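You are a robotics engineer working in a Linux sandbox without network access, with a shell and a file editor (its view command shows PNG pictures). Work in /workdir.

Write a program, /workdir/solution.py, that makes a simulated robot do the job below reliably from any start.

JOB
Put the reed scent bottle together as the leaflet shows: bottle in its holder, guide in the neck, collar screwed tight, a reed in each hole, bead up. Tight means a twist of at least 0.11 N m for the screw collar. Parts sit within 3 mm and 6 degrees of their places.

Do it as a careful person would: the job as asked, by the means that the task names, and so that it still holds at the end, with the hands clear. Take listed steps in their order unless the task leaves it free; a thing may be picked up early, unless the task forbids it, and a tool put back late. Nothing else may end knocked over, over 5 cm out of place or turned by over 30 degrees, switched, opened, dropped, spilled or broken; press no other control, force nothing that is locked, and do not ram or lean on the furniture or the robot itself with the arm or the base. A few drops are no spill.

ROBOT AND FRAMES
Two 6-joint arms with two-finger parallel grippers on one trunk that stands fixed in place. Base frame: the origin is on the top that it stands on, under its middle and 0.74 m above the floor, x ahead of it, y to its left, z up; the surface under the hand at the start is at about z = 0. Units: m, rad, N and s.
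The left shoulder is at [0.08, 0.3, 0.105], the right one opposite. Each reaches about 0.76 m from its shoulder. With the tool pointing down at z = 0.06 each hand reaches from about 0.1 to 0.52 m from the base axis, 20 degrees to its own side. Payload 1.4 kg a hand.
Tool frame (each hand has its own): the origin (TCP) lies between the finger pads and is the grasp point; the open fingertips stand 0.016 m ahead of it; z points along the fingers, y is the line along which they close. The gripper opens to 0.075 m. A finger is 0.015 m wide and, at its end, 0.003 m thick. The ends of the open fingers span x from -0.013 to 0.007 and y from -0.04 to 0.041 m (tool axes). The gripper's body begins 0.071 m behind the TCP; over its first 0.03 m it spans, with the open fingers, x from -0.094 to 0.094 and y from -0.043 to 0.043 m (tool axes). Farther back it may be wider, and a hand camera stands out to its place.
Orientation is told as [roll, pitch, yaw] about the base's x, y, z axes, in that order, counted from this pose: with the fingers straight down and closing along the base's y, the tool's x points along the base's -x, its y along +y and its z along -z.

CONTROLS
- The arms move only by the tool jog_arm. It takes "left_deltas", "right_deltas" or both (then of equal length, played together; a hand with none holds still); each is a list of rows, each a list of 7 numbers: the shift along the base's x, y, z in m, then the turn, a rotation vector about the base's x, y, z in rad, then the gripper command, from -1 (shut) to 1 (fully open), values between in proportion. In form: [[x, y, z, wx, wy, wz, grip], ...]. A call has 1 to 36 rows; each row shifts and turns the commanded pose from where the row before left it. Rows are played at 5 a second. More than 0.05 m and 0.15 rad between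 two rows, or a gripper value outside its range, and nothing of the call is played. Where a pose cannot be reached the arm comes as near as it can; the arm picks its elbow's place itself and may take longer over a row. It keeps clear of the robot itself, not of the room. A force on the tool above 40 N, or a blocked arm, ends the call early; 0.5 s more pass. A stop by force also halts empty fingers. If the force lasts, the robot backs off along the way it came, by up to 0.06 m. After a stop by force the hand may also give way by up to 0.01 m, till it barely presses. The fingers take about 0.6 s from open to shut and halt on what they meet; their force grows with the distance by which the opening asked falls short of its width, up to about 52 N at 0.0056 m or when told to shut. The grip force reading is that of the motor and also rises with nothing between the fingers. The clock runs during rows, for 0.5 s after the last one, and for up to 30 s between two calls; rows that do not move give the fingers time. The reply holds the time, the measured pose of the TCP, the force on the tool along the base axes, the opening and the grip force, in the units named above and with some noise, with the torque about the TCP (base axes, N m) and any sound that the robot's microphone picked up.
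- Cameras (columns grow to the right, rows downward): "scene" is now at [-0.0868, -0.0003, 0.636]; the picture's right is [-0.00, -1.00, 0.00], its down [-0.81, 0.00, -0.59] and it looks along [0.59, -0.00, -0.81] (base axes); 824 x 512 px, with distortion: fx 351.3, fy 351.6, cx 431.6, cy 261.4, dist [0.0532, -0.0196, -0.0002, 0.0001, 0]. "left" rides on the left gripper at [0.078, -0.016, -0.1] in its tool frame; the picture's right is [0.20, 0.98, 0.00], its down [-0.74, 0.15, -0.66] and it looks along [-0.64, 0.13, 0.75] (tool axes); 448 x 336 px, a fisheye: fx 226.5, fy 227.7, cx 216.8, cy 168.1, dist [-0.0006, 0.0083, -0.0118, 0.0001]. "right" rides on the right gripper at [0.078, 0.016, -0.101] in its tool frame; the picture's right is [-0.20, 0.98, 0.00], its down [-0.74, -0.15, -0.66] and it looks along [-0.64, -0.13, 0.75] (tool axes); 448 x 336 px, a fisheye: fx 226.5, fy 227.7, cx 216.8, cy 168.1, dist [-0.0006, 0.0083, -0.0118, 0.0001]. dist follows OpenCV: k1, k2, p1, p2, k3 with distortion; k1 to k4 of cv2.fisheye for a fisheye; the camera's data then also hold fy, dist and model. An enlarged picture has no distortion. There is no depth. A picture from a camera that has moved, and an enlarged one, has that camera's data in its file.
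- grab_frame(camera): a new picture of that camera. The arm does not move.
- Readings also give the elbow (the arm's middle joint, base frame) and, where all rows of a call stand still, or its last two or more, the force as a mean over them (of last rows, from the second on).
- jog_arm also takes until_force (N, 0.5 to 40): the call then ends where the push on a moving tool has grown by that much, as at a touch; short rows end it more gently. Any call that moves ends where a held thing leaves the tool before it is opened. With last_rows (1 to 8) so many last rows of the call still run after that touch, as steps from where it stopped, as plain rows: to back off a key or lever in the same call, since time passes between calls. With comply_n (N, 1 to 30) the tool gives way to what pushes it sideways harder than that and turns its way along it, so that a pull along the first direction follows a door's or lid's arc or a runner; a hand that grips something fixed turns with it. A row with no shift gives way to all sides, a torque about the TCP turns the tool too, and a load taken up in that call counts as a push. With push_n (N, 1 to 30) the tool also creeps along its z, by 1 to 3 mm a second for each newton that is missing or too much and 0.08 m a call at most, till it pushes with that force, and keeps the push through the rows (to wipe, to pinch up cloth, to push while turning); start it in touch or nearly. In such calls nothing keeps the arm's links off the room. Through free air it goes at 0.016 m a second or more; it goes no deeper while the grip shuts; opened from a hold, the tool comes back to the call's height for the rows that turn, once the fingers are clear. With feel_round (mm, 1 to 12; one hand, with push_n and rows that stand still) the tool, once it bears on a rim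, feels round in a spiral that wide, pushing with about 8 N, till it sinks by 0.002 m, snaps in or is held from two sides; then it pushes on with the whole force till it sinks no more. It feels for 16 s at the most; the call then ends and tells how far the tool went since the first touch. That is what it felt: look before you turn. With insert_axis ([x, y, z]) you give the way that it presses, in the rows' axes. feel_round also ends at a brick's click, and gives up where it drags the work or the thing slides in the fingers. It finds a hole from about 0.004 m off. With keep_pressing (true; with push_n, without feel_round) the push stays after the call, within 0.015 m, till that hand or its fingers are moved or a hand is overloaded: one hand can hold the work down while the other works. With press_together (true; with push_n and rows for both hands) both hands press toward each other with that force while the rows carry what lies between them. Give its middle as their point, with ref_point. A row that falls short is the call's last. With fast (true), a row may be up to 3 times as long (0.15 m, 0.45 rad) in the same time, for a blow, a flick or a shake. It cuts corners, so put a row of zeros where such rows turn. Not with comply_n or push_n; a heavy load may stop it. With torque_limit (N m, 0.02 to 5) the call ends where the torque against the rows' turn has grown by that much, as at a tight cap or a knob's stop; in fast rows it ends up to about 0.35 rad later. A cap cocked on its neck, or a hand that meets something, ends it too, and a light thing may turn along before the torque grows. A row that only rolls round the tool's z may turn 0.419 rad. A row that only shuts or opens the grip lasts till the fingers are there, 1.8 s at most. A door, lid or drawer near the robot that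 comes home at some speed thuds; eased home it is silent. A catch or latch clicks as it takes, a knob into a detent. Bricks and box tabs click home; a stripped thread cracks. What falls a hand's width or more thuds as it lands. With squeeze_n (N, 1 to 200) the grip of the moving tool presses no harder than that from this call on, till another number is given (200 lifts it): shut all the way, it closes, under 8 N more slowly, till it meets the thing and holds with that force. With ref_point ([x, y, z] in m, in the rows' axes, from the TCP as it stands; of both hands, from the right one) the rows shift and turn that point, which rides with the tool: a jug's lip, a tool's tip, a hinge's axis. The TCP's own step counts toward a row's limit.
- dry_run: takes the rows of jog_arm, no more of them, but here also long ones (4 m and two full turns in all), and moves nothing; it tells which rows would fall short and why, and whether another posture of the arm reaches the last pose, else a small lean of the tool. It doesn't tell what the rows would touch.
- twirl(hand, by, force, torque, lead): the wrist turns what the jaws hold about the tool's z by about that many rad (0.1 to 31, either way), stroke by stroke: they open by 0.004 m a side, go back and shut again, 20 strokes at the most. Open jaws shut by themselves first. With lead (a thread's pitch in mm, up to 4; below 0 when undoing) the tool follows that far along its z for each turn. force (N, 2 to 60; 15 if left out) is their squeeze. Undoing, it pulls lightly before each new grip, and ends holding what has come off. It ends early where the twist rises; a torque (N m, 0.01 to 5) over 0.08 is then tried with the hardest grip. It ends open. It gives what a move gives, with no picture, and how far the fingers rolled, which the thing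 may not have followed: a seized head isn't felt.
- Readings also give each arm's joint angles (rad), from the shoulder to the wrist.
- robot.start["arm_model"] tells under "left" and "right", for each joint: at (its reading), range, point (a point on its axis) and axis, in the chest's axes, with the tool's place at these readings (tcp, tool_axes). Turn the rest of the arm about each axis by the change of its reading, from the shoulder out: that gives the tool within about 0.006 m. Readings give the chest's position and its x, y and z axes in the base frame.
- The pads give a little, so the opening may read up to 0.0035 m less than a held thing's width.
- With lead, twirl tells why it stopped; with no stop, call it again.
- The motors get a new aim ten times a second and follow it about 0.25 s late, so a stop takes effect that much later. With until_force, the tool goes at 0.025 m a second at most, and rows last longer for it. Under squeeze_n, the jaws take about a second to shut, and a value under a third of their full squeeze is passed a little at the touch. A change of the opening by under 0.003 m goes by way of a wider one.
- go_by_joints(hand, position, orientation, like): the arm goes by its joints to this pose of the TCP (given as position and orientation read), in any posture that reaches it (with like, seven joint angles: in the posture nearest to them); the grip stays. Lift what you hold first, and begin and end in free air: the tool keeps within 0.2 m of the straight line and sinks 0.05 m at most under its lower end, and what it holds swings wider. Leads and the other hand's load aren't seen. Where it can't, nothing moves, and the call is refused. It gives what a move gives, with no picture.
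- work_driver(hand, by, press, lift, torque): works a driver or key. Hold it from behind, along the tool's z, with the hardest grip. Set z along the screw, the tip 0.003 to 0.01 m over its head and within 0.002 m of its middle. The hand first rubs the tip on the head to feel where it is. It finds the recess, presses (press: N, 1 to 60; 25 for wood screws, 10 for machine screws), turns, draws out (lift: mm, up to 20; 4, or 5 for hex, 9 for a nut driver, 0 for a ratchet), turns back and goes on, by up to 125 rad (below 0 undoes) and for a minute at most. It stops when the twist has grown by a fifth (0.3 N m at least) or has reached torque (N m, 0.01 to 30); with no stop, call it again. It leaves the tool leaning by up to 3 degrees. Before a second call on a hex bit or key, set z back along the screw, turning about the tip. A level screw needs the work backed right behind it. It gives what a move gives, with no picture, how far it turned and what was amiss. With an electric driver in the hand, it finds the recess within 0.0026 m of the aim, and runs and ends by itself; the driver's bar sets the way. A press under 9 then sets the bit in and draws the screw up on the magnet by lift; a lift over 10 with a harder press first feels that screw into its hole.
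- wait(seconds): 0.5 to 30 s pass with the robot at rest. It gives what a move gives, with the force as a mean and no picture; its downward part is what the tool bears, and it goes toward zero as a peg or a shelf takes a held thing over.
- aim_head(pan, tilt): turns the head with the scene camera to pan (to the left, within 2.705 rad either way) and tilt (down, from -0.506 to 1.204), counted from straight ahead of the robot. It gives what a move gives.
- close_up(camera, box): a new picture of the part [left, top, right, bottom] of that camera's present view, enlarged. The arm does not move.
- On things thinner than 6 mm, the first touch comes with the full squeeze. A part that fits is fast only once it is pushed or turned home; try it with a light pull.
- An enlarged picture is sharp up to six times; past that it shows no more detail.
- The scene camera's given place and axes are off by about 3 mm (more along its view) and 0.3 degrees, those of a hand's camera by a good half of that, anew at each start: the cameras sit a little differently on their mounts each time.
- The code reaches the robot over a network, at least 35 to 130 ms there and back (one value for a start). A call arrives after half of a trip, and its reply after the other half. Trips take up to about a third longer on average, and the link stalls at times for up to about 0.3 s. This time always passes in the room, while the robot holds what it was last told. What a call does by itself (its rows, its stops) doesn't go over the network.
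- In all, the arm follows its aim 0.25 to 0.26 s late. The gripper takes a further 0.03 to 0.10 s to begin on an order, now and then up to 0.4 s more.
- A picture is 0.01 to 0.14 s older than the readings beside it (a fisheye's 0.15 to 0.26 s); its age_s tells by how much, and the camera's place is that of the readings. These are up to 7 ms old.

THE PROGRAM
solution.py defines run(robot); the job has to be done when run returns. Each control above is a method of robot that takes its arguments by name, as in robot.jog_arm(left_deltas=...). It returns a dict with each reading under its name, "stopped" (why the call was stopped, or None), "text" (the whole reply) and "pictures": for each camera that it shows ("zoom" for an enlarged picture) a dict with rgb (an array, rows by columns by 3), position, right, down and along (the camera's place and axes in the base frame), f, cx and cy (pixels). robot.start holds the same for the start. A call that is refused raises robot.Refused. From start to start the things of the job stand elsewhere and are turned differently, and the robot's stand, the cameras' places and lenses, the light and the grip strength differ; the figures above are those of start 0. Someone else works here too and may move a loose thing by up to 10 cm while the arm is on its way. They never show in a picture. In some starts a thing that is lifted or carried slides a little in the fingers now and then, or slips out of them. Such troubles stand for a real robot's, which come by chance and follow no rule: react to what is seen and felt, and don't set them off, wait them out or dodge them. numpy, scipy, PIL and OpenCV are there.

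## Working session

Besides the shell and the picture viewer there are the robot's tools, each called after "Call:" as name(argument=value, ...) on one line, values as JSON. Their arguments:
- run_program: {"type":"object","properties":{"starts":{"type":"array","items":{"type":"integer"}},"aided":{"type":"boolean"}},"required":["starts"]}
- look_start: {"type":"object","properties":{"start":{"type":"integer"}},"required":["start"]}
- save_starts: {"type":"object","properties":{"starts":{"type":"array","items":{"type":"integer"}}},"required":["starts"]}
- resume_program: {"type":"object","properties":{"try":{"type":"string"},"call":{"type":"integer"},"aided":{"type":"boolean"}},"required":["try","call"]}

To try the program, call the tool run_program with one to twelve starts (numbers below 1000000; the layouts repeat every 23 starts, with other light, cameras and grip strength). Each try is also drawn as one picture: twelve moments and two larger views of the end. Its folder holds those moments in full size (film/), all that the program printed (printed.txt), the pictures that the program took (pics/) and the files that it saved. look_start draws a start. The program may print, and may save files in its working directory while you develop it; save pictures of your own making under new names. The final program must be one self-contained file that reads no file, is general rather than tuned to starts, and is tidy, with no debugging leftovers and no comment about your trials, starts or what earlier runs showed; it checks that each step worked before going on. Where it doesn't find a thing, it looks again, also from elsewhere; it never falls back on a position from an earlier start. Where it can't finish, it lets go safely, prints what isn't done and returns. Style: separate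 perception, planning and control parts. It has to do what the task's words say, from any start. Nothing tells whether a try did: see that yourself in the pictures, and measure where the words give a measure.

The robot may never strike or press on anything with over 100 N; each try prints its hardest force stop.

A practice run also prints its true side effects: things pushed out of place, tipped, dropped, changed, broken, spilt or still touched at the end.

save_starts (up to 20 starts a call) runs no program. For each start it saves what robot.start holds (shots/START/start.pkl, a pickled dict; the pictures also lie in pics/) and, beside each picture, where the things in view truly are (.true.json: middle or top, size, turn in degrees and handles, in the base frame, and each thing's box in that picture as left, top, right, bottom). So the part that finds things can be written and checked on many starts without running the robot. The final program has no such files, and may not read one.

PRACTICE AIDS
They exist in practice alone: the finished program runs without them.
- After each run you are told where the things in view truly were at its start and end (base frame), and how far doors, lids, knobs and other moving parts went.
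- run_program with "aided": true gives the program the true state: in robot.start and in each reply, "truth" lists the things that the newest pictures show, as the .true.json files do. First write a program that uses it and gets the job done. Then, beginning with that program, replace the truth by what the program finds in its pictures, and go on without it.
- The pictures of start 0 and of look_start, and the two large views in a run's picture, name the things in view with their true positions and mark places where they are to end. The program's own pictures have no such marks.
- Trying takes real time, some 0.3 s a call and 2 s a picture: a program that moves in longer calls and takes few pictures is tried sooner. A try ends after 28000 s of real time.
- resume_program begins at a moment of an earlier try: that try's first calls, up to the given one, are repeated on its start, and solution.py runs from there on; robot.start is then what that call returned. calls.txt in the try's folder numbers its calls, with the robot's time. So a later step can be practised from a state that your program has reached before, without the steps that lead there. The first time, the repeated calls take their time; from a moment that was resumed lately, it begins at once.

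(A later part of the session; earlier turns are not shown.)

```bash
cd /workdir; sed -n 1,420p src/e_job.py
```

```text
# =============================================================================
# The job
# =============================================================================

@dataclass(frozen=True)
class Part:
    """How a part is held, and how it goes into its place."""
    shape: Shape
    width: float        # between the fingers
    opening: float      # of the fingers as they come down round it
    tip_height: float   # of the fingertips over its foot
    squeeze: float
    seat: float         # height of its foot once it is set in place
    rim: float          # how far over its seat the close fit begins
    clear: float        # how far over its seat it is clear of what is there

    def grip(self, tilt):
        """The tool's pose in the frame of the part."""
        reach = {BOTTLE: 0.004, REED: 0.008}.get(self.shape, 0.0115)
        height = self.tip_height + (0.016 - reach) * np.cos(tilt) + 0.006 * np.sin(tilt)
        return pose(height * Z, rot(-tilt * Y) @ DOWN) @ pose(-reach * Z)


NECK_TOP = SOCKET_FLOOR + BOTTLE.height
THREAD_PITCH = 0.003
THREAD_TURN = 4 * np.pi     # from the collar's seat till it is tight
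THREAD_DEPTH = THREAD_PITCH * THREAD_TURN / (2 * np.pi)
FIRM, TIGHT = 0.2, 0.3      # N m as read, with the wrist's friction in it
THE_BOTTLE = Part(BOTTLE, 0.050, 0.075, 0.040, 45, SOCKET_FLOOR, 0.018, 0.020)
THE_GUIDE = Part(GUIDE, 0.031, 0.052, 0.014, 20, NECK_TOP - GUIDE_FLANGE[0], 0.008, 0.0095)
THE_COLLAR = Part(COLLAR, 0.049, 0.068, 0.005, 25, NECK_TOP - 0.0055, 0.007, 0.018)
A_REED = Part(REED, 0.011, 0.028, 0.1455, 8, SOCKET_FLOOR + BOTTLE_FLOOR, 0.0955, 0.0955)
PARTS = (THE_BOTTLE, THE_GUIDE, THE_COLLAR)
REED_LIFT = 0.055           # draws a reed out of the rack
REED_STAGE = 0.130          # the height of its tip as it comes to the guide
REED_RELEASE = A_REED.seat + REED_LENGTH + 0.004 - A_REED.tip_height    # keeps the fingers over the other beads

PARKED = np.array([0.8, -0.3, 1.35, 1.3, 0, 0])
HEAD_AIM = dict(pan=0.0, tilt=1.0)
TRIES = 5

# How far things may lie from where they are believed to be.
FIXED = spread(0.0002, 0.0002, 0.001, 0.001)
STANDING = spread(0.001, 0.0002, 0.001, 0.01)
LOOSE = spread(0.004, 0.0007, 0.004, 0.08)
SEATED = spread(0.0005, 0.003, 0.02, 0.03)
AS_GRIPPED = np.diag(np.square([0.0005, 0.0006, 0.0005, 0.005, 0.006, 0.008]))
SLID = np.diag(np.square([0.004, 0.0006, 0.004, 0.005, 0.1, 0.008]))
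IN_RACK = spread(0.003, 0.0001, 0.02, 0.001)
IN_GUIDE = spread(0.0015, 0.0001, 0.02, 0.001)
AS_DRAWN = spread(0.0025, 0.003, 0.035, 0.001)
AS_MEASURED = spread(0.0012, 0.0002, 0.01, 0.001)


def parked(hand, swing=PARKED[0]):
    return np.r_[swing * hand.model.sign, PARKED[1:]]


def is_tight(twists):
    """Whether the twists read so far show the collar to be tight: a high one, or a run of firm ones."""
    return max(twists, default=0) > TIGHT or sum(twist > FIRM for twist in twists) >= 6


def under_bead(reed):
    """Where a reed's tip would be if it hung straight down from its bead."""
    return apply(reed.pose, BEAD_MIDDLE * Z) - BEAD_MIDDLE * Z


def turned_spread(covariance, rotation):
    both = np.kron(np.eye(2), rotation)
    return both @ covariance @ both.T


def between_pads(load):
    """A held thing, in the tool's frame, as the flat pads centre and square it."""
    up = unit(load.pose[:3, 2] * [1, 0, 1])
    square = np.c_[np.cross(Y, up), Y, up]
    yaw = azimuth(square.T @ load.pose[:3, 0])
    if load.shape is BOTTLE:
        yaw -= wrap(yaw, np.pi / 2)
    grasp = -load.position @ load.pose[:3, 2]
    return Thing(load.shape, pose(apply(load.pose, grasp * Z) * [1, 0, 1] - grasp * up, square @ rot(yaw * Z)))


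def tool_holding(load, position, yaw):
    """The tool's pose, turned to a yaw, at which its load stands upright at a position."""
    own_yaw = azimuth(np.cross(load.pose[1, :3], Z))
    return upright(position, yaw - own_yaw) @ inv(load.pose)


class Job:
    def __init__(self, robot):
        self.robot = robot
        self.head = Camera(robot, 'scene')
        self.hands = [Hand(robot, 'left'), Hand(robot, 'right')]
        self.things = {}        # by shape name, where each was last seen
        self.assembled = []     # the shapes that are in place
        self.reeds = []         # those still to be fetched
        self.placed = {}        # the reeds in the guide, by the number of their hole
        self.calibrated = set()
        self.turn_left = THREAD_TURN
        self.lookout = None     # the hand that stands watching the guide
        self.lookout_flaws = 0.0
        self.doubts = []

    # ---- Looking ------------------------------------------------------------

    def others(self, *left_out):
        things = [*self.things.values(), *self.reeds, *self.placed.values()]
        return [thing for thing in things if not any(thing is out or thing.shape is out for out in left_out)]

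    def from_head(self, points=None, margin=0.02):
        view = self.head.wide() if points is None else self.head.close_up(points, margin)
        return view.hide([part for hand in self.hands for part in hand.parts()])

    def find(self, shape, wide):
        """Looks for a thing on the table in a wide view, and measures it in an enlarged one."""
        self.things.pop(shape.name, None)
        others = [] if shape is HOLDER else self.others(REED)
        for thing in sightings(wide, shape, self.things.get('leaflet'), others):
            seen, fit = fit_any_yaw(self.from_head(thing.hull), thing, spread(0.003, 0.0003, 0.002, 0.1), others)
            if fit.quality > 0.55:
                self.things[shape.name] = seen
                return True
        return False

    def survey(self, shapes):
        """Finds things on the table, if need be with the head aimed and the arms parked elsewhere."""
        looks = [(None, HEAD_AIM)] + [(swing, dict(pan=pan, tilt=tilt)) for swing, pan, tilt in (
            (None, 0.6, 1.1), (None, -0.6, 1.1), (2.0, 0.0, 1.0), (0.2, 0.9, 1.1), (None, -0.9, 1.1))]
        for swing, aim in looks:
            for hand in self.hands if swing else ():
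                self.park(hand, swing)
            if aim is not HEAD_AIM:
                self.robot.aim_head(**aim)
            wide = self.from_head()
            shapes = [shape for shape in shapes if not self.find(shape, wide)]
            if not shapes:
                break
        if aim is not HEAD_AIM:
            self.robot.aim_head(**HEAD_AIM)
            self.head.wide()
            for hand in self.hands:
                self.park(hand)
        if shapes:
            raise Trouble(f'the {shapes[0].name} is not to be seen')

    def level_head(self):
        """Sets the head camera's height by the known size of the holder."""
        holder = self.things['holder']
        fit = fit_things([self.from_head(holder.hull)], [holder], spread(0.006, 0.006, 0.003, 0.01))
        if fit.quality > 0.6:
            seen = fit.moved(holder.pose)
            self.head.correction = shifted(self.head.correction, -seen[2, 3] * Z)
            self.things['holder'] = Thing(HOLDER, upright(seen[:3, 3] * [1, 1, 0], azimuth(seen[:3, 0])))

    def first_survey(self):
        self.robot.aim_head(**HEAD_AIM)
        leaflet = find_leaflet(self.from_head())
        if leaflet is not None:
            self.things['leaflet'] = leaflet
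        self.survey([HOLDER])
        self.level_head()
        self.survey([RACK, BOTTLE, GUIDE, COLLAR])
        self.count_reeds()

    def count_reeds(self):
        rack = self.things['rack']
        view = self.from_head(np.vstack([rack.hull, rack.hull + 0.125 * Z]), 0.01)
        self.reeds = reeds_in_rack(view, rack)

    def follow_holder(self):
        """Finds the holder again; what is in it goes along."""
        before = self.things['holder']
        fit = fit_things([self.from_head(before.hull)], [before], LOOSE, self.others(HOLDER))
        if fit.quality > 0.7:
            self.things['holder'] = Thing(HOLDER, fit.moved(before.pose))
        else:
            try:
                self.survey([HOLDER])
            finally:
                self.things.setdefault('holder', before)
        after = self.things['holder']
        after.pose = upright(after.position * [1, 1, 0], before.yaw + wrap(after.yaw - before.yaw, np.pi / 2))
        step = after.pose @ inv(before.pose)
        self.things.update({shape.name: self.things[shape.name].moved(step) for shape in self.assembled})
        self.placed = {hole: reed.moved(step) for hole, reed in self.placed.items()}

    def height_in_place(self, shape, height):
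        """Measures from the head a part that should be in the holder. Gives how far over a height it sits."""
        thing = Thing(shape, self.things['holder'].pose @ pose(height * Z))
        view, others = self.from_head(thing.hull, 0.015), self.others(shape)
        if shape is GUIDE:
            thing, fit = fit_any_yaw(view, thing, SEATED, others)
        else:
            fit = fit_things([view], [thing], SEATED, others)
            thing = Thing(shape, fit.moved(thing.pose))
        if fit.quality < 0.6:
            return np.inf
        self.things[shape.name] = thing
        return abs(thing.position[2] - height) + 0.02 * lean_of(thing.pose)

    def register(self, hand, view, things, slack, least=0.45):
        """Corrects the arm's model by things in its camera's view. Gives the step to where they are seen."""
        prior = 1.5 * hand.model.doubt(hand.joints, things[0].middle) + slack
        others = self.others(*(thing.shape for thing in things)) + ([hand.held] if hand.load else [])
        fit = fit_things([view], things, prior, others)
        if fit.quality < least:
            raise Trouble(f'the {hand.side} camera does not show the {things[0].shape.name} where it was')
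        before = hand.model.camera(hand.joints)
        hand.model.learn_camera(hand.joints, fit, prior)
        correction = hand.model.camera(hand.joints) @ inv(before)
        view.pose = correction @ view.pose
        return correction @ fit.moved(np.eye(4))

    def measure_load(self, hand, view, afresh=False):
        """Finds where the held thing sits in the fingers; of the glass, only a clear slide counts later on."""
        held, tool = hand.held, hand.tool
        firm = fit_things([view], [held], turned_spread(AS_GRIPPED, tool[:3, :3]), search=False)
        slid = fit_things([view], [held], turned_spread(SLID, tool[:3, :3]))
        has_slid = slid.found > 1.2 * firm.found + 4
        fit = slid if has_slid else firm
        if fit.quality < 0.3:
            raise Trouble(f'the {held.shape.name} is not in the fingers as it was')
        if afresh or has_slid or held.shape is not BOTTLE:
            hand.load = Thing(held.shape, inv(tool) @ fit.moved(held.pose))

    def look_at_holder(self, hand):
        """Measures the holder and the load in one view. Gives the holder as seen."""
        holder = self.things['holder']
        view = hand.close_up(np.vstack([holder.hull, hand.held.hull]), 0.005)
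        holder = holder.moved(self.register(hand, view, [holder], STANDING))
        self.measure_load(hand, view)
        return holder

    # ---- Moving -------------------------------------------------------------

    def other_hand(self, hand):
        return self.hands[hand is self.hands[0]]

    def space(self, hand, opening=None, load=None, without=(), other_arm=None):
        other_arm = self.other_hand(hand).parts() if other_arm is None else other_arm
        return Space(hand.model, self.others(*without), other_arm, hand.opening if opening is None else opening, load)

    def travel(self, hand, joints):
        """Goes to a posture; over a loose bottle, wherever it may have been moved to."""
        if joints is None:
            raise Trouble(f'the {hand.side} arm cannot reach that far')
        space = self.space(hand, load=hand.load)
        if 'bottle' in self.things and BOTTLE not in self.assembled:
            space.floor = BOTTLE.height - 0.015
        in_the_way = self.lookout is self.other_hand(hand)
        try:
            if in_the_way and space.gap_to_other_arm(joints) < 0.04:
                raise Trouble('the other arm is in the way')
            way = space.path(hand.joints, joints)
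        except Trouble:
            if not in_the_way:
                raise
            self.park(self.lookout)
            return self.travel(hand, joints)
        hand.follow(way[1:], 0.11 if hand.load else 0.16, rest=3)

    def parked_parts(self, hand):
        return hand.model.parts(parked(hand), WIDEST)

    def is_parked(self, hand, swing=PARKED[0]):
        return np.abs(hand.joints - parked(hand, swing)).max() < 0.1

    def park(self, hand, swing=PARKED[0]):
        if self.lookout is hand:
            self.lookout = None
        if not self.is_parked(hand, swing):
            self.travel(hand, parked(hand, swing))
        hand.regain_aim()

    def rise_from_start(self, hand):
        """Goes straight up, back and aside, which needs no knowledge of the table."""
        tool, axis = hand.tool, np.cross(heading(hand.joints[0]), Z)
        way = [hand.model.read_joints(twisted(tool, np.r_[0.04 * k * Z, 0.24 * k * axis], tool[:3, 3])) for k in range(1, 5)]
        hand.follow([joints for joints in way if leeway(joints) > 0] + [np.r_[hand.joints[0], PARKED[1:]], parked(hand)])
        hand.regain_aim()

    def viewpoints(self, space, points, distances, tilts):
        """Postures from which an arm's camera faces one of some points, the best first, each with its cost."""
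        found, model = [], space.model
        space.floor = 0.05
        for point, distance, roll, tilt, aside in itertools.product(
                points, distances, np.arange(-1.6, 1.7, 0.4), tilts, (0.25, 0.45)):
            turn = rot((azimuth(point - model.base) + roll) * Z) @ rot(-tilt * Y) @ DOWN
            tool = pose(point - turn @ (model.mount[:3, 3] + distance * unit(np.array([-aside, 0, 1]))), turn)
            cost, joints = space.cost([tool], 0.035)
            if joints is not None:
                found.append((cost + 10 * distance + abs(tilt - tilts[0]), joints))
        return sorted(found, key=lambda pair: pair[0])

    def calibrate(self, hand, shape=HOLDER):
        """Learns an arm's errors from two looks at the holder or the rack, unless that is done."""
        if (hand.side, shape.name) in self.calibrated:
            return
        thing, seen_from = self.things[shape.name], []
        if shape is HOLDER:
            points, tilts, slack = [thing.middle], (0, 0.2, 0.4, 0.6, 0.8), FIXED
        else:
            points, tilts, slack = apply(thing.pose, [[-0.05, 0, 0.04], [0.05, 0, 0.04]]), (0.6, 0.9, 0.3, 0), STANDING
        hand.open_to(WIDEST)
        for _, joints in self.viewpoints(self.space(hand), points, (0.23, 0.32), tilts):
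            if len(seen_from) < 2 and all(np.abs(joints - before).max() > 0.7 for before in seen_from):
                self.travel(hand, joints)
                seen_from.append(joints)
                self.register(hand, hand.close_up(thing.hull, 0.03), [thing], slack)
        self.calibrated.add((hand.side, shape.name))

    # ---- Bottle, guide and collar ---------------------------------------------

    def best_yaw(self, space, part, place, tilt, lifts):
        """The cheapest yaw for holding a part at heights over a place, with its cost."""
        if part.shape is BOTTLE:
            yaws = azimuth(place[:3, 0]) + np.arange(4) * np.pi / 2
        else:
            yaws = azimuth(place[:3, 3] - space.model.base) + np.arange(-2.0, 2.1, 0.25)
        return min((space.cost([upright(place[:3, 3] + lift * Z, yaw) @ part.grip(tilt) for lift in lifts], 0.002)[0], yaw)
                   for yaw in yaws)

    def grips(self, part, place, lifts, without):
        """By hand and tilt, the cost and yaw of each way to hold a part at a place."""
        found = {}
        for hand, tilt in itertools.product(self.hands, (0.0, 0.15, 0.3, 0.45, 0.6, 0.8)):
            cost, yaw = self.best_yaw(self.space(hand, part.opening, without=without), part, place, tilt, lifts)
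            if cost < np.inf:
                found[hand, tilt] = cost + 0.75 * tilt, yaw
        return found

    def free_places(self, part, near):
        """Places on the table with room round them, the nearest to a point first."""
        grid = np.array([[x, y, 0] for x in np.arange(0.12, 0.43, 0.02) for y in np.arange(-0.44, 0.45, 0.02)])
        room = np.min([thing.distance(grid + 0.02 * Z) for thing in self.others(part.shape)], axis=0)
        for hand in self.hands:
            room = np.minimum(room, np.linalg.norm((grid - hand.model.base)[:, :2], axis=1) - 0.1)
        cost = np.linalg.norm((grid - near)[:, :2], axis=1) + 6 * np.maximum(0.08 - room, 0)
        return [grid[k] for k in np.argsort(cost) if room[k] > 0.05]

    def plan_transfer(self, part):
        """How to take a part to its seat or, where one grip cannot, to a place from which another can.

        Gives the hand, the tilt, the yaws at both ends and that place, or None for the seat.
        """
        def best(first, second):
            return min(((first[key][0] + second[key][0], key) for key in first if key in second),
                       key=lambda pair: pair[0], default=(np.inf, None))

        source = self.things[part.shape.name]
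        seat = self.things['holder'].pose @ pose(part.seat * Z)
        takes = self.grips(part, source.pose, (0, 0.05), [part.shape] + self.assembled * bool(source.position[2] > 0.005))
        puts = self.grips(part, seat, (0, part.clear + 0.02), [part.shape, *self.assembled])
        cost, key = best(takes, puts)
        if cost < np.inf:
            return *key, takes[key][1], puts[key][1], None
        for place in self.free_places(part, np.array([0.24, 0, 0]))[:24:3]:
            stops = self.grips(part, upright(place), (0, 0.05), [part.shape])
            cost, key = best(takes, stops)
            if cost + best(stops, puts)[0] < np.inf:
                return *key, takes[key][1], stops[key][1], place
        raise Trouble(f'no hand can bring the {part.shape.name}')

    def take_hold(self, hand, part, thing):
        """Shuts the fingers on a thing that lies between them."""
        hand.grip(part.squeeze)
        if abs(hand.opening + 0.001 - part.width) > 0.003:
            raise Trouble(f'the fingers did not close on the {part.shape.name} as they should')
        hand.load = between_pads(thing.moved(inv(hand.tool)))

    def pick(self, hand, part, tilt, yaw):
        thing, grip = self.things[part.shape.name], part.grip(tilt)
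        clear = part.shape.height - part.tip_height

        def grasp():
            turn = wrap(thing.yaw - yaw, np.pi / 2) if part.shape is BOTTLE else 0
            return upright(thing.position, yaw + turn) @ grip

        hand.open_to(part.opening)
        self.travel(hand, hand.model.joints_for(hand.model.raised(grasp(), max(0.045, clear + 0.015))))
        for lift in (min(clear + 0.004, 0.02), 0):
            thing = thing.moved(self.register(hand, hand.close_up(thing.hull, 0.02 if lift else 0.01), [thing], LOOSE))
            self.things[part.shape.name] = thing
            hand.glide(shifted(grasp(), lift * Z))
        hand.line_up(grasp(), np.zeros(3), [0.0012, 0.0012, 0.0007, 0.025, 0.025, 0.03])
        self.take_hold(hand, part, thing)
        del self.things[part.shape.name]
        hand.glide(shifted(hand.tool, 0.045 * Z))
        self.measure_load(hand, hand.close_up(hand.held.hull, 0.008), afresh=True)

    def let_go(self, hand, part):
        hand.load = None
        hand.open_to(part.width + 0.016)
        hand.glide(hand.model.raised(hand.tool, part.shape.height - part.tip_height + 0.014))

    def set_down(self, hand, part, place, yaw):
        """Stands the held part on the table."""
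        self.travel(hand, hand.model.joints_for(tool_holding(hand.load, place + 0.035 * Z, yaw)))
        hand.glide(tool_holding(hand.load, place + 0.008 * Z, yaw))
        hand.dip(hand.load.position, -0.006)
        self.things[part.shape.name] = Thing(part.shape, upright(hand.held.position * [1, 1, 0], hand.held.yaw))
        self.let_go(hand, part)

    def put(self, hand, part, yaw):
        """Lowers the held part into its place and lets go."""
        holder = self.things['holder']

        def tool_at(lift):
            place = apply(holder.pose, (part.seat + lift) * Z)
            if part.shape is BOTTLE:
                held_yaw = azimuth((tool_holding(hand.load, place, yaw) @ hand.load.pose)[:3, 0])
                return tool_holding(hand.load, place, yaw + wrap(holder.yaw - held_yaw, np.pi / 2))
            return tool_holding(hand.load, place, yaw)

        self.travel(hand, hand.model.joints_for(tool_at(part.clear + 0.018)))
        holder = self.look_at_holder(hand)
```

```bash
cd /workdir; sed -n 420,800p src/e_job.py; cat dev/m1.py dev/trailer.py dev/build.py
```

```text
        holder = self.look_at_holder(hand)
        hand.glide(tool_at(part.rim + 0.005))
        tolerance = [0.0006, 0.0006, 0.0016, 0.015, 0.015, 0.015 if part.shape is BOTTLE else 0.2]
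        for _ in range(4):
            holder = self.look_at_holder(hand)
            if not hand.line_up(tool_at(part.rim), hand.load.position, tolerance, hover=0.005):
                break
        hand.dip(hand.load.position, holder.position[2] + part.seat + part.rim - 0.005)
        hand.glide(tool_at(-0.003), 0.025, touching=True)
        holder = self.look_at_holder(hand)
        miss = apply(inv(holder.pose), hand.held.position) - part.seat * Z
        print('seen at', miss * 1000)
        if np.linalg.norm(miss) > 0.003:
            raise Trouble(f'the {part.shape.name} did not go home')
        self.things[part.shape.name] = hand.held.moved(self.things['holder'].pose @ inv(holder.pose))
        self.let_go(hand, part)

    def fit_part(self, part):
        """Puts the bottle, the guide or the collar in its place."""
        for _ in range(3):
            last_seen = self.things.get(part.shape.name)
            miss = np.inf
            if last_seen is None or last_seen.position[2] > 0.005:
                miss = self.height_in_place(part.shape, part.seat)
            if miss < 0.0022:
                self.assembled.append(part.shape)
                return
            if miss == np.inf:
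                self.survey([part.shape])
            hand, tilt, take_yaw, put_yaw, stop = self.plan_transfer(part)
            print(part.shape.name, hand.side, tilt, take_yaw, put_yaw, stop)
            self.calibrate(hand)
            self.pick(hand, part, tilt, take_yaw)
            if stop is None:
                self.put(hand, part, put_yaw)
            else:
                self.set_down(hand, part, stop, put_yaw)
            self.park(hand)
        raise Trouble(f'the {part.shape.name} does not sit in its place')

    # ---- Screwing the collar tight ----------------------------------------------

    def plan_strokes(self):
        """The hand, its tilt and the first and last yaw of the longest clockwise stroke round the collar."""
        place, plans = self.things['collar'].position, []
        for hand, tilt in itertools.product(self.hands, (0.0, 0.15, 0.3, 0.45)):
            space = self.space(hand, THE_COLLAR.opening, without=self.assembled)
            yaws = azimuth(place - hand.model.base) + np.arange(1.65, -1.66, -0.15)
            free = [space.cost([upright(place + lift * Z, yaw) @ THE_COLLAR.grip(tilt) for lift in (0.002, -0.006)],
                               0.008)[0] < np.inf for yaw in yaws]
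            for is_free, run in itertools.groupby(zip(free, yaws), key=lambda pair: pair[0]):
                run = [yaw for _, yaw in run]
                if is_free and run[0] - run[-1] > 0.5:
                    plans.append((run[0] - run[-1] - 2 * tilt, hand, tilt, run[0], run[-1]))
        if not plans:
            raise Trouble('no hand has room to turn the collar')
        return max(plans, key=lambda plan: plan[0])[1:]

    def measure_collar(self, hand):
        """The collar as the hand's camera shows it; its height also checks how far it is still to be turned."""
        holder, collar = self.things['holder'], self.things['collar']
        view = hand.close_up(np.vstack([holder.hull, collar.hull]), 0.005)
        step = self.register(hand, view, [holder], STANDING)
        others = [thing.moved(step) for thing in self.others(COLLAR)]
        fit = fit_things([view], [collar.moved(step)], spread(0.0006, 0.001, 0.005, 0.01), others)
        if fit.quality < 0.5:
            raise Trouble('the collar is not on the neck')
        seen = fit.moved(step @ collar.pose)
        self.things['collar'] = Thing(COLLAR, inv(step) @ seen)
        by_height = THREAD_TURN * (1 + (self.things['collar'].position[2] - THE_COLLAR.seat) / THREAD_DEPTH)
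        print('turn left', self.turn_left, 'by height', by_height)
        self.turn_left = np.clip(self.turn_left, by_height - 1.6, by_height + 1.6)
        return seen[:3, 3]

    def tighten(self):
        """Screws the collar down in long strokes, then in small steps till the twist says that it is tight."""
        hand, tilt, first, last = self.plan_strokes()
        print('strokes', hand.side, tilt, first, last)
        grip, yaw = THE_COLLAR.grip(tilt), (first + last) / 2
        self.calibrate(hand)
        hand.open_to(THE_COLLAR.opening)
        self.travel(hand, hand.model.joints_for(hand.model.raised(upright(self.things['collar'].position, yaw) @ grip, 0.04)))
        place = self.measure_collar(hand)
        hand.glide(upright(place, yaw) @ grip)
        twists = []
        while not is_tight(twists):
            start = min(first, max(last + self.turn_left + 0.8, (first + last) / 2))
            hand.swing(upright(place, yaw) @ grip, place, start - yaw)
            place, yaw = self.measure_collar(hand), start
            hand.line_up(upright(place, yaw) @ grip, np.zeros(3), [0.001, 0.001, 0.0013, 0.025, 0.025, 0.03])
            hand.grip(THE_COLLAR.squeeze)
            while not is_tight(twists) and yaw - last > 0.03:
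                if len(twists) > 50:
                    raise Trouble('the collar does not get tight')
                turn = min(max(self.turn_left - 0.15, 0.04), yaw - last)
                sink = THREAD_PITCH * turn / (2 * np.pi) * Z
                hand.swing(upright(place, yaw) @ grip, place, -turn, -sink, touching=True)
                place, yaw = place - sink, yaw - turn
                twists.append(hand.torque[2])
                self.turn_left -= turn
                print('  turned %.2f left %.2f twist %.2f' % (turn, self.turn_left, twists[-1]))
            self.things['collar'] = Thing(COLLAR, upright(self.things['collar'].position * [1, 1, 0] + place[2] * Z))
            hand.open_to(THE_COLLAR.opening)
        hand.glide(hand.model.raised(hand.tool, 0.04))
        self.park(hand)
        self.follow_holder()
        if self.height_in_place(COLLAR, THE_COLLAR.seat - THREAD_DEPTH) > 0.0018:
            raise Trouble('the collar is stiff but not down')

    # ---- Reeds --------------------------------------------------------------

    @property
    def guide_top(self):
        return apply(self.things['guide'].pose, GUIDE.height * Z)

    def hole(self, number):
        return apply(self.things['guide'].pose, HOLES[number])

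    def watched(self):
        """Points that both cameras have to see while a reed goes in."""
        return self.guide_top + np.array([[0, 0, 0], [0, 0, 0.04], [0, 0, 0.08]])

    def reed_yaw(self, hand, grip):
        """The cheapest yaw at which a hand can lower a reed into the guide in the head's sight, with its cost."""
        space = self.space(hand, A_REED.opening, None, self.placed.values(), self.parked_parts(self.other_hand(hand)))
        options = [(np.inf, 0.0)]
        for yaw in azimuth(self.guide_top - hand.model.base) + np.arange(-1.25, 1.3, 0.25):
            cost, joints = space.cost([upright([*self.guide_top[:2], z], yaw) @ grip for z in (REED_STAGE, REED_RELEASE)], 0.006)
            if joints is not None:
                gap = sight_gap(self.head.lens.eye, self.watched(), hand.model.parts(joints, A_REED.opening))
                options.append((cost + 60 * max(0.025 - gap, 0), yaw))
        return min(options)

    def plan_reed(self):
        """The hand, the reed, the tilt and the yaw with which to take the next reed."""
        plans = []
        for hand, tilt in itertools.product(self.hands[::-1], (0.9, 0.75, 1.05, 1.2, 1.35, 1.5)):
            put_cost, _ = self.reed_yaw(hand, A_REED.grip(tilt))
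            for reed in self.reeds if put_cost < np.inf else ():
                space = self.space(hand, A_REED.opening, without=[reed], other_arm=self.parked_parts(self.other_hand(hand)))
                cost, yaw = self.best_yaw(space, A_REED, upright(under_bead(reed)), tilt, (0, REED_LIFT))
                if cost < np.inf:
                    plans.append((cost + put_cost + 0.5 * abs(tilt - 0.9) + 2 * (hand.side == 'left'), hand, reed, tilt, yaw))
            if any(plan[0] < 0.7 + 2 * (hand.side == 'left') for plan in plans):
                break
        if not plans:
            raise Trouble('no hand can bring a reed')
        return min(plans, key=lambda plan: plan[0])[1:]

    def take_reed(self):
        """Draws a reed out of the rack by its bead. Gives the hand that holds it."""
        hand, reed, tilt, yaw = self.plan_reed()
        if self.lookout is hand or self.lookout is None:
            self.lookout = None
            self.park(self.other_hand(hand))
        print('reed', hand.side, tilt, yaw, reed.position * 1000)
        self.calibrate(hand)
        self.calibrate(hand, RACK)
        hand.open_to(A_REED.opening)

        def grasp():
            return upright(under_bead(reed), yaw) @ A_REED.grip(tilt)

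        self.travel(hand, hand.model.joints_for(shifted(grasp(), 0.04 * Z)))
        fit = fit_stem([hand.close_up(reed.hull, 0.02)], reed, IN_RACK, self.others(reed))
        if fit.quality < 0.5:
            raise Trouble('the reed is not where it was')
        reed.pose = fit.moved(reed.pose)
        hand.glide(shifted(grasp(), 0.018 * Z))
        hand.glide(grasp(), 0.04)
        hand.line_up(grasp(), np.zeros(3), [0.0015, 0.0015, 0.0012, 0.025, 0.025, 0.04])
        self.take_hold(hand, A_REED, reed)
        self.reeds = [other for other in self.reeds if other is not reed]
        hand.glide(shifted(hand.tool, REED_LIFT * Z), 0.05, touching=True)
        return hand

    def plan_lookout(self, watcher, high, low):
        """A posture in which one arm sees the guide from another side than the head.

        The working arm is given by its parts with the reed over the guide and with the reed in it.
        """
        head, watched = self.head.lens.eye, self.watched()
        space = self.space(watcher, WIDEST, other_arm=[np.vstack(both) for both in zip(high, low)])

        def flaws(joints):
            eye, own = watcher.model.camera(joints)[:3, 3], watcher.model.parts(joints, WIDEST)
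            between = abs(np.sin(azimuth(eye - watched[0]) - azimuth(head - watched[0])))
            gap = min(sight_gap(eye, watched, high), sight_gap(head, watched, own))
            return (8 * (1 - between) + 4 * max(0.55 - unit(eye - watched[0])[2], 0) + 80 * max(0.04 - gap, 0)
                    + 80 * max(0.075 - space.clearance(joints[None])[0], 0))

        if self.lookout is watcher and flaws(watcher.joints) < self.lookout_flaws + 1:
            return watcher.joints
        options = self.viewpoints(space, watched[1:2], (0.24, 0.29, 0.34), (0.6, 0.4, 0.8, 1.0, 0.2))
        if not options:
            raise Trouble('the other hand has no place to watch from')
        _, joints = min(options, key=lambda pair: pair[0] + flaws(pair[1]))
        self.lookout_flaws = flaws(joints)
        return joints

    def plan_approach(self, hand, yaw, eyes, other_arm):
        """The next hole, and a place beside the guide that both eyes see freely and that is open toward it."""
        space, options = self.space(hand, load=hand.load, other_arm=other_arm), []
        for way in map(heading, np.arange(0, 2 * np.pi, np.pi / 8)):
            stage = np.r_[(self.guide_top + 0.045 * way)[:2], REED_STAGE]
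            cost, _ = space.cost([tool_holding(hand.load, stage, yaw)], 0.008)
            sights = [unit((eye - stage) * [1, 1, 0]) for eye in eyes]
            cost += sum(3 * max(0.6 - abs(np.cross(sight, way)[2]), 0) - 0.2 * sight @ way for sight in sights)
            for number in set(range(REED_COUNT)) - set(self.placed):
                track = np.linspace(stage, self.hole(number), 20)
                if all(np.linalg.norm((track - self.hole(other))[:, :2], axis=1).min() > 0.0113 for other in self.placed):
                    options.append((cost + 5 * (self.hole(number) - self.guide_top) @ way, number, stage))
        cost, number, stage = min(options, key=lambda option: option[0])
        if cost == np.inf:
            raise Trouble('there is no open way to a hole')
        return number, stage

    def views_of_guide(self, watcher, points):
        """Views of the guide and some points from the head and from a hand, each set right by the guide."""
        things = [self.things['guide'], self.things['collar']]
        points = np.vstack([points, *(thing.hull for thing in things)])
        arms = [part for hand in self.hands for part in hand.parts()]
        views = [self.from_head(points, 0.012), watcher.close_up(points, 0.012).hide(self.other_hand(watcher).parts())]
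        hiding = self.others(GUIDE, COLLAR) + [hand.held for hand in self.hands if hand.load]
        for view in views:
            fit = fit_things([view], things, spread(0.001, 0.0005, 0.001, 0.005), hiding)
            if fit.quality < 0.45:
                raise Trouble('the guide is not where it was')
            view.pose = inv(fit.moved(np.eye(4))) @ view.pose
        return views

    def measure_reed(self, hand, prior=AS_MEASURED, tip_shows=False):
        """Finds from two sides where the held reed is against the guide."""
        held = hand.held
        views = self.views_of_guide(self.other_hand(hand), apply(held.pose, [[0, 0, -0.008], [0, 0, 0.1]]))
        fit = fit_stem(views, held, prior, self.others(), tip_shows)
        if fit.quality < 0.5:
            raise Trouble('the held reed is not to be seen')
        hand.load = Thing(REED, inv(hand.tool) @ fit.moved(held.pose))

    def insert_reed(self, hand):
        """Brings the held reed's tip over a hole, lowers it as far as the beads leave room, and lets go."""
        watcher = self.other_hand(hand)
        cost, yaw = self.reed_yaw(hand, tool_holding(hand.load, np.zeros(3), 0))
        if cost == np.inf:
            raise Trouble('the hand cannot hold the reed over the guide')
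        ends = [hand.model.joints_for(tool_holding(hand.load, [*self.guide_top[:2], z], yaw)) for z in (REED_STAGE, REED_RELEASE)]
        lookout = self.plan_lookout(watcher, *(hand.model.parts(joints, A_REED.opening) for joints in ends))
        number, stage = self.plan_approach(hand, yaw, [self.head.lens.eye, watcher.model.camera(lookout)[:3, 3]],
                                           watcher.model.parts(lookout, WIDEST))
        print('  hole', number, 'yaw %.2f' % yaw, 'flaws %.2f' % self.lookout_flaws, (stage - self.guide_top) * 1000)
        self.travel(hand, hand.model.joints_for(tool_holding(hand.load, stage, yaw)))
        if lookout is not watcher.joints:
            watcher.open_to(WIDEST)
            self.travel(watcher, lookout)
            things = [self.things[shape.name] for shape in (HOLDER, COLLAR, GUIDE)]
            view = watcher.close_up(np.vstack([thing.hull for thing in things]), 0.03).hide(hand.parts())
            self.register(watcher, view, things, FIXED)
            self.lookout = watcher

        def tool_at(height):
            return tool_holding(hand.load, [*self.hole(number)[:2], height], yaw)

        top = self.guide_top[2]
        self.measure_reed(hand, AS_DRAWN, tip_shows=True)
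        hand.glide(tool_holding(hand.load, stage, yaw))
        hand.glide(tool_at(top + 0.011), 0.04)
        for _ in range(5):
            self.measure_reed(hand)
            if not hand.line_up(tool_at(top), hand.load.position, [0.0008, 0.0008, 0.002, 0.02, 0.02, 0.2], hover=0.008, tries=4):
                break
        hand.dip(hand.load.position, top - 0.009)
        self.measure_reed(hand)
        miss = apply(inv(hand.held.pose), self.hole(number))
        print('  in hole', miss * 1000, 'lean %.3f' % lean_of(hand.held.pose))
        if np.hypot(*miss[:2]) > 0.0017 or miss[2] < 0.004:
            raise Trouble('the reed missed its hole')
        fingers = hand.fingertip[2] - hand.held.position[2]
        hand.glide(tool_at(A_REED.seat + max(REED_LENGTH + 0.003 - fingers, 0)), 0.04, touching=True)
        print('  at release', (hand.held.position - self.hole(number)) * 1000)
        hand.load = None
        self.placed[number] = Thing(REED, upright([*self.hole(number)[:2], A_REED.seat]))
        hand.open_to(A_REED.opening)
        hand.glide(shifted(hand.tool, 0.04 * Z))
        self.settle_reed(hand, number)

    def settle_reed(self, hand, number):
        """Checks that a reed has gone down, and taps it where its bead has caught on the others."""
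        reed = self.placed[number]
        for _ in range(3):
            views = self.views_of_guide(self.other_hand(hand), reed.hull[reed.hull[:, 2] > 0.1] + 0.01 * Z)
            fit = fit_stem(views, reed, IN_GUIDE, self.others(reed))
            if fit.quality > 0.5:
                reed.pose = fit.moved(reed.pose)
            if not any(stands_proud(view, reed) for view in views):
                return
            print('Trouble: proud')
            hand.open_to(0.004)
            top, fingertip = apply(reed.pose, REED_LENGTH * Z), apply(inv(hand.tool), hand.fingertip)
            hand.glide(shifted(hand.tool, top + 0.03 * Z - hand.fingertip))
            hand.dip(fingertip, top[2] + 0.002)
            hand.glide(shifted(hand.tool, 0.04 * Z))
        self.doubts.append('a reed may not be all the way down')

    def place_reed(self):
        holding = [hand for hand in self.hands if hand.load]
        self.insert_reed(holding[0] if holding else self.take_reed())

    def prepare_reeds(self):
        """Measures the guide's holes and the reeds in the rack."""
        if self.height_in_place(GUIDE, THE_GUIDE.seat) > 0.0022:
            raise Trouble('the guide does not show in the neck')
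        self.survey([RACK])
        self.count_reeds()

    # ---- Troubles -----------------------------------------------------------

    def unload(self, hand, part):
        """Stands a held part on a free place of the table."""
        space, tilt = self.space(hand, part.opening), np.arccos(-hand.load.pose[2, 2])
        for place in self.free_places(part, hand.held.position)[:120:3]:
            cost, yaw = self.best_yaw(space, part, upright(place), tilt, (0, 0.05))
            if cost < np.inf:
                return self.set_down(hand, part, place, yaw)
        raise Trouble(f'there is no place for the {part.shape.name}')

    def withdraw(self, hand):
        """Takes a hand up from its work and parks it, having stood down any part that it holds."""
        if self.is_parked(hand):
            return
        part = next((part for part in (*PARTS, A_REED) if hand.load and part.shape is hand.load.shape), None)
        if part is None or hand.opening < part.width - 0.005:
            hand.load = None
        if hand.load is None and hand.command == -1:
            hand.open_to(hand.opening + 0.016)
        if self.space(hand, load=hand.load).clearance(hand.joints[None])[0] < Space.MARGIN:
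            hand.glide(hand.model.raised(hand.tool, 0.04), touching=True)
        hand.regain_aim()
        if hand.load and part is not A_REED:
            self.unload(hand, part)
        if hand.load is None:
            self.park(hand)

    def recover(self):
        """Clears the view and finds again whatever may have been moved."""
        self.lookout = None
        for hand in self.hands:
            self.withdraw(hand)
        self.follow_holder()
        self.survey([RACK] + [part.shape for part in PARTS if part.shape not in self.assembled
                              and self.height_in_place(part.shape, part.seat) == np.inf])
        self.count_reeds()

    def persist(self, step, *arguments):
        for count in range(TRIES):
            try:
                if count:
                    self.recover()
                return step(*arguments)
            except Trouble as trouble:
                print(f'Trouble: {trouble}.')
        raise Trouble(f'{TRIES} tries did not do')

    def run(self):
        for hand in self.hands:
            self.rise_from_start(hand)
        self.first_survey()
        for part in PARTS:
            self.persist(self.fit_part, part)
        self.persist(self.tighten)
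        self.persist(self.prepare_reeds)
        while len(self.placed) < REED_COUNT:
            self.persist(self.place_reed)
        for hand in self.hands:
            self.park(hand)


def run(robot):
    Job(robot).run()
TRACED=['first_survey','calibrate','pick','put','park','tighten','recover','take_reed','insert_reed']
def MAIN(robot):
    job=Job(robot)
    for hand in job.hands: job.rise_from_start(hand)
    job.first_survey()
    for n,t in job.things.items(): _log(n,t.position*1000,'%.1f'%np.degrees(t.yaw))
    _log('head',job.head.correction[:3,3]*1000,len(job.reeds),'reeds')
    for part in PARTS: job.persist(job.fit_part,part)
    job.persist(job.tighten)
    job.persist(job.prepare_reeds)
    checkpoint(job,'tight')
    while len(job.placed)<5: job.persist(job.place_reed)
    for hand in job.hands: job.park(hand)
    job.from_head(job.things['guide'].hull,.1); _truth()


# ---- development only ----
import pickle, time, sys, traceback, os
np.set_printoptions(precision=1, suppress=True, linewidth=200)
_S = dict(n=0, calls=0, clock=0.0, truth={}, job=None)
class _Robot:
    def __init__(s, r): s.r = r; s.start = r.start; s.Refused = r.Refused
    def __getattr__(s, name):
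        f = getattr(s.r, name)
        def g(**k):
            _S['calls'] += 1
            t = time.time(); r = f(**k); _S['wall'] = _S.get('wall', 0) + time.time() - t
            _S['clock'] = r.get('clock', _S['clock']); _S['last'] = r
            if 'truth' in r: _S['truth'] = r['truth']
            snd = [l for l in r.get('text', '').split('\n') if 'sound' in l.lower() or 'hear' in l.lower()]
            if r.get('stopped') or snd: _log(name, 'STOPPED', r.get('stopped'), snd)
            return r
        return g
def _log(*a):
    with open('log.txt', 'a') as f: print('[%d %.0fs]' % (_S['calls'], _S['clock']), *a, file=f)
import builtins
QUIET = True
def print(*a, **k):
    if 'file' in k or not QUIET or str(a[0]).startswith(('Trouble','Not done','Done')): builtins.print(*a, **k)
    if 'file' not in k: _log(*a)
    if str(a[0]).startswith('Trouble'): _truth()
def _truth():
    T = _S['truth']; T = T.get('things', []) if isinstance(T, dict) else T
    _log('   truth', *['%s %s %s %s;' % (t['name'].split()[-1], t['centre'], t.get('yaw'), t.get('tilt', '')) for t in T])
def _overlay(v, edges, scale=1.0):
    im = np.ascontiguousarray((255 * (v.rgb[..., ::-1] / 255.) ** .8).astype(np.uint8))
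    if scale != 1: im = cv2.resize(im, None, fx=scale, fy=scale, interpolation=cv2.INTER_CUBIC)
    if len(edges.points):
        for p, ok in zip(v.project(edges.points), matches(v, edges)):
            cv2.circle(im, tuple(np.int32(((p + .5) * scale - .5) * 16)), 16, (0, 255, 0) if ok else (0, 0, 255), -1, cv2.LINE_AA, 4)
    return im
_fit_things = fit_things
def fit_things(views, things, prior, others=(), search=True):
    fit = _fit_things(views, things, prior, others, search)
    caller = sys._getframe(1).f_code.co_name
    if caller in ('<listcomp>', 'fit_any_yaw') and not np.all(views[0].dist == 0): return fit
    _S['n'] += 1; os.makedirs('dbg', exist_ok=True); name = 'dbg/%03d_%s_%s' % (_S['n'], things[0].shape.name, caller.strip('<>'))
    moved = [Thing(t.shape, fit.moved(t.pose)) for t in things]
    for k, v in enumerate(views): cv2.imwrite(name + '_%d.jpg' % k, _overlay(v, edges_in_view(v, moved, others), 1.0 if v.size[0] > 500 else 1.3))
    light = [dict(rgb=v.rgb, pose=v.pose, focal=v.focal, centre=v.centre, dist=v.dist, fisheye=v.fisheye, table=v.table, hidden=np.packbits(v.hidden)) for v in views]
    pickle.dump((light, [(t.shape.name, t.pose) for t in things], prior, [(t.shape.name, t.pose) for t in others]), open(name + '.pkl', 'wb'))
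    _log('  fit', name[4:], 'q %.2f n %d' % (fit.quality, fit.found), fit.twist * 1000, 'sd', np.sqrt(np.diag(fit.covariance)) * 1000)
    return fit
_line_up = Hand.line_up
def _line_up2(self, tool, point, tolerance, hover=0.0, **k):
    def m():
        T = self.model.tool(self.dipped(self.joints, point, apply(tool, point)[2]) if hover else self.joints); return twist_between(T, tool, apply(T, point)) * 1000
    c = _S['calls']; m0 = m(); r = _line_up(self, tool, point, tolerance, hover, **k)
    _log('  line_up', _S['calls'] - c, 'calls', m0, '->', m()); return r
Hand.line_up = _line_up2
_drive = Hand._drive
def _drive2(self, postures, touching=False, rest=2):
    q0 = self.joints; _drive(self, postures, touching, rest)
    with open('moves.txt', 'a') as f: print(_S['calls'], self.side, int(touching), len(postures), 'want', (postures[-1] - q0) * 1000, 'miss', (postures[-1] - self.joints) * 1000, 'bias', self.bias * 1000, 'fr', self.friction * 1000, 'F', _S['last'][self.side + '_ft_force'], file=f)
Hand._drive = _drive2
def _trace(cls, name):
    f = getattr(cls, name)
    def g(self, *a, **k):
        _log(name, *[getattr(getattr(x, 'shape', None), 'name', getattr(x, 'side', '')) for x in a]); return f(self, *a, **k)
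    setattr(cls, name, g)
for _n in TRACED: _trace(Job, _n)
_grip = Hand.grip
def _grip2(self, force): _grip(self, force); _log('  grip width %.1f force %s' % (self.opening * 1000, _S['last'][self.side + '_gripper_force']))
Hand.grip = _grip2
def checkpoint(job, name):
    robot = job.robot; holders = [job, job.head] + job.hands + [h.camera for h in job.hands]
    for o in holders: o.robot = None
    import copyreg, io
    class P(pickle.Pickler):
        def persistent_id(s, o):
            if isinstance(o, type) and globals().get(o.__name__) is o and o.__module__ == __name__: return o.__name__
            if isinstance(o, (Shape, Part)):
                for k, v in globals().items():
                    if v is o: return k
    P(open('state_%s.pkl' % name, 'wb')).dump(job)
    for o in holders: o.robot = robot
    _log('CHECKPOINT', name)
def restore(path, robot):
    class U(pickle.Unpickler):
        def persistent_load(s, k): return globals()[k]
    job = U(open(path, 'rb')).load()
    for o in [job, job.head] + job.hands + [h.camera for h in job.hands]: o.robot = robot
    return job
def run(robot):
    t0 = time.time(); robot = _Robot(robot)
    try: MAIN(robot)
    except Exception: traceback.print_exc(file=sys.stdout)
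    _log('end; wall %.0f s, of it in calls %.0f s' % (time.time() - t0, _S.get('wall', 0)))
_fit_stem = fit_stem
def fit_stem(views, reed, prior, others, tip_shows=False):
    fit = _fit_stem(views, reed, prior, others, tip_shows)
    _S['n'] += 1; os.makedirs('dbg', exist_ok=True); name = 'dbg/%03d_stem_%s' % (_S['n'], sys._getframe(1).f_code.co_name)
    moved = Thing(REED, fit.moved(reed.pose))
    for k, v in enumerate(views): cv2.imwrite(name + '_%d.jpg' % k, _overlay(v, edges_in_view(v, [moved], others)[::2], 1.0 if v.size[0] > 500 else 1.3))
    light = [dict(rgb=v.rgb, pose=v.pose, focal=v.focal, centre=v.centre, dist=v.dist, fisheye=v.fisheye, table=v.table, hidden=np.packbits(v.hidden)) for v in views]
    pickle.dump((light, [(reed.shape.name, reed.pose)], prior, [(t.shape.name, t.pose) for t in others]), open(name + '.pkl', 'wb'))
    _log('  stem', name[4:], 'q %.2f n %d' % (fit.quality, fit.found), fit.twist * 1000, 'sd', np.sqrt(np.diag(fit.covariance)) * 1000, 'tip', (moved.position - reed.position) * 1000)
    return fit
import glob,sys
src=''.join(open(f).read() for f in sorted(glob.glob('/workdir/src/[a-z]_*.py')))
if sys.argv[1]!='final':
    src+='\n\n'+open(sys.argv[1]).read()+open('/workdir/dev/trailer.py').read()
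open('/workdir/solution.py','w').write(src)
compile(src,'solution.py','exec'); print(len(src.split('\n')),'lines')
```

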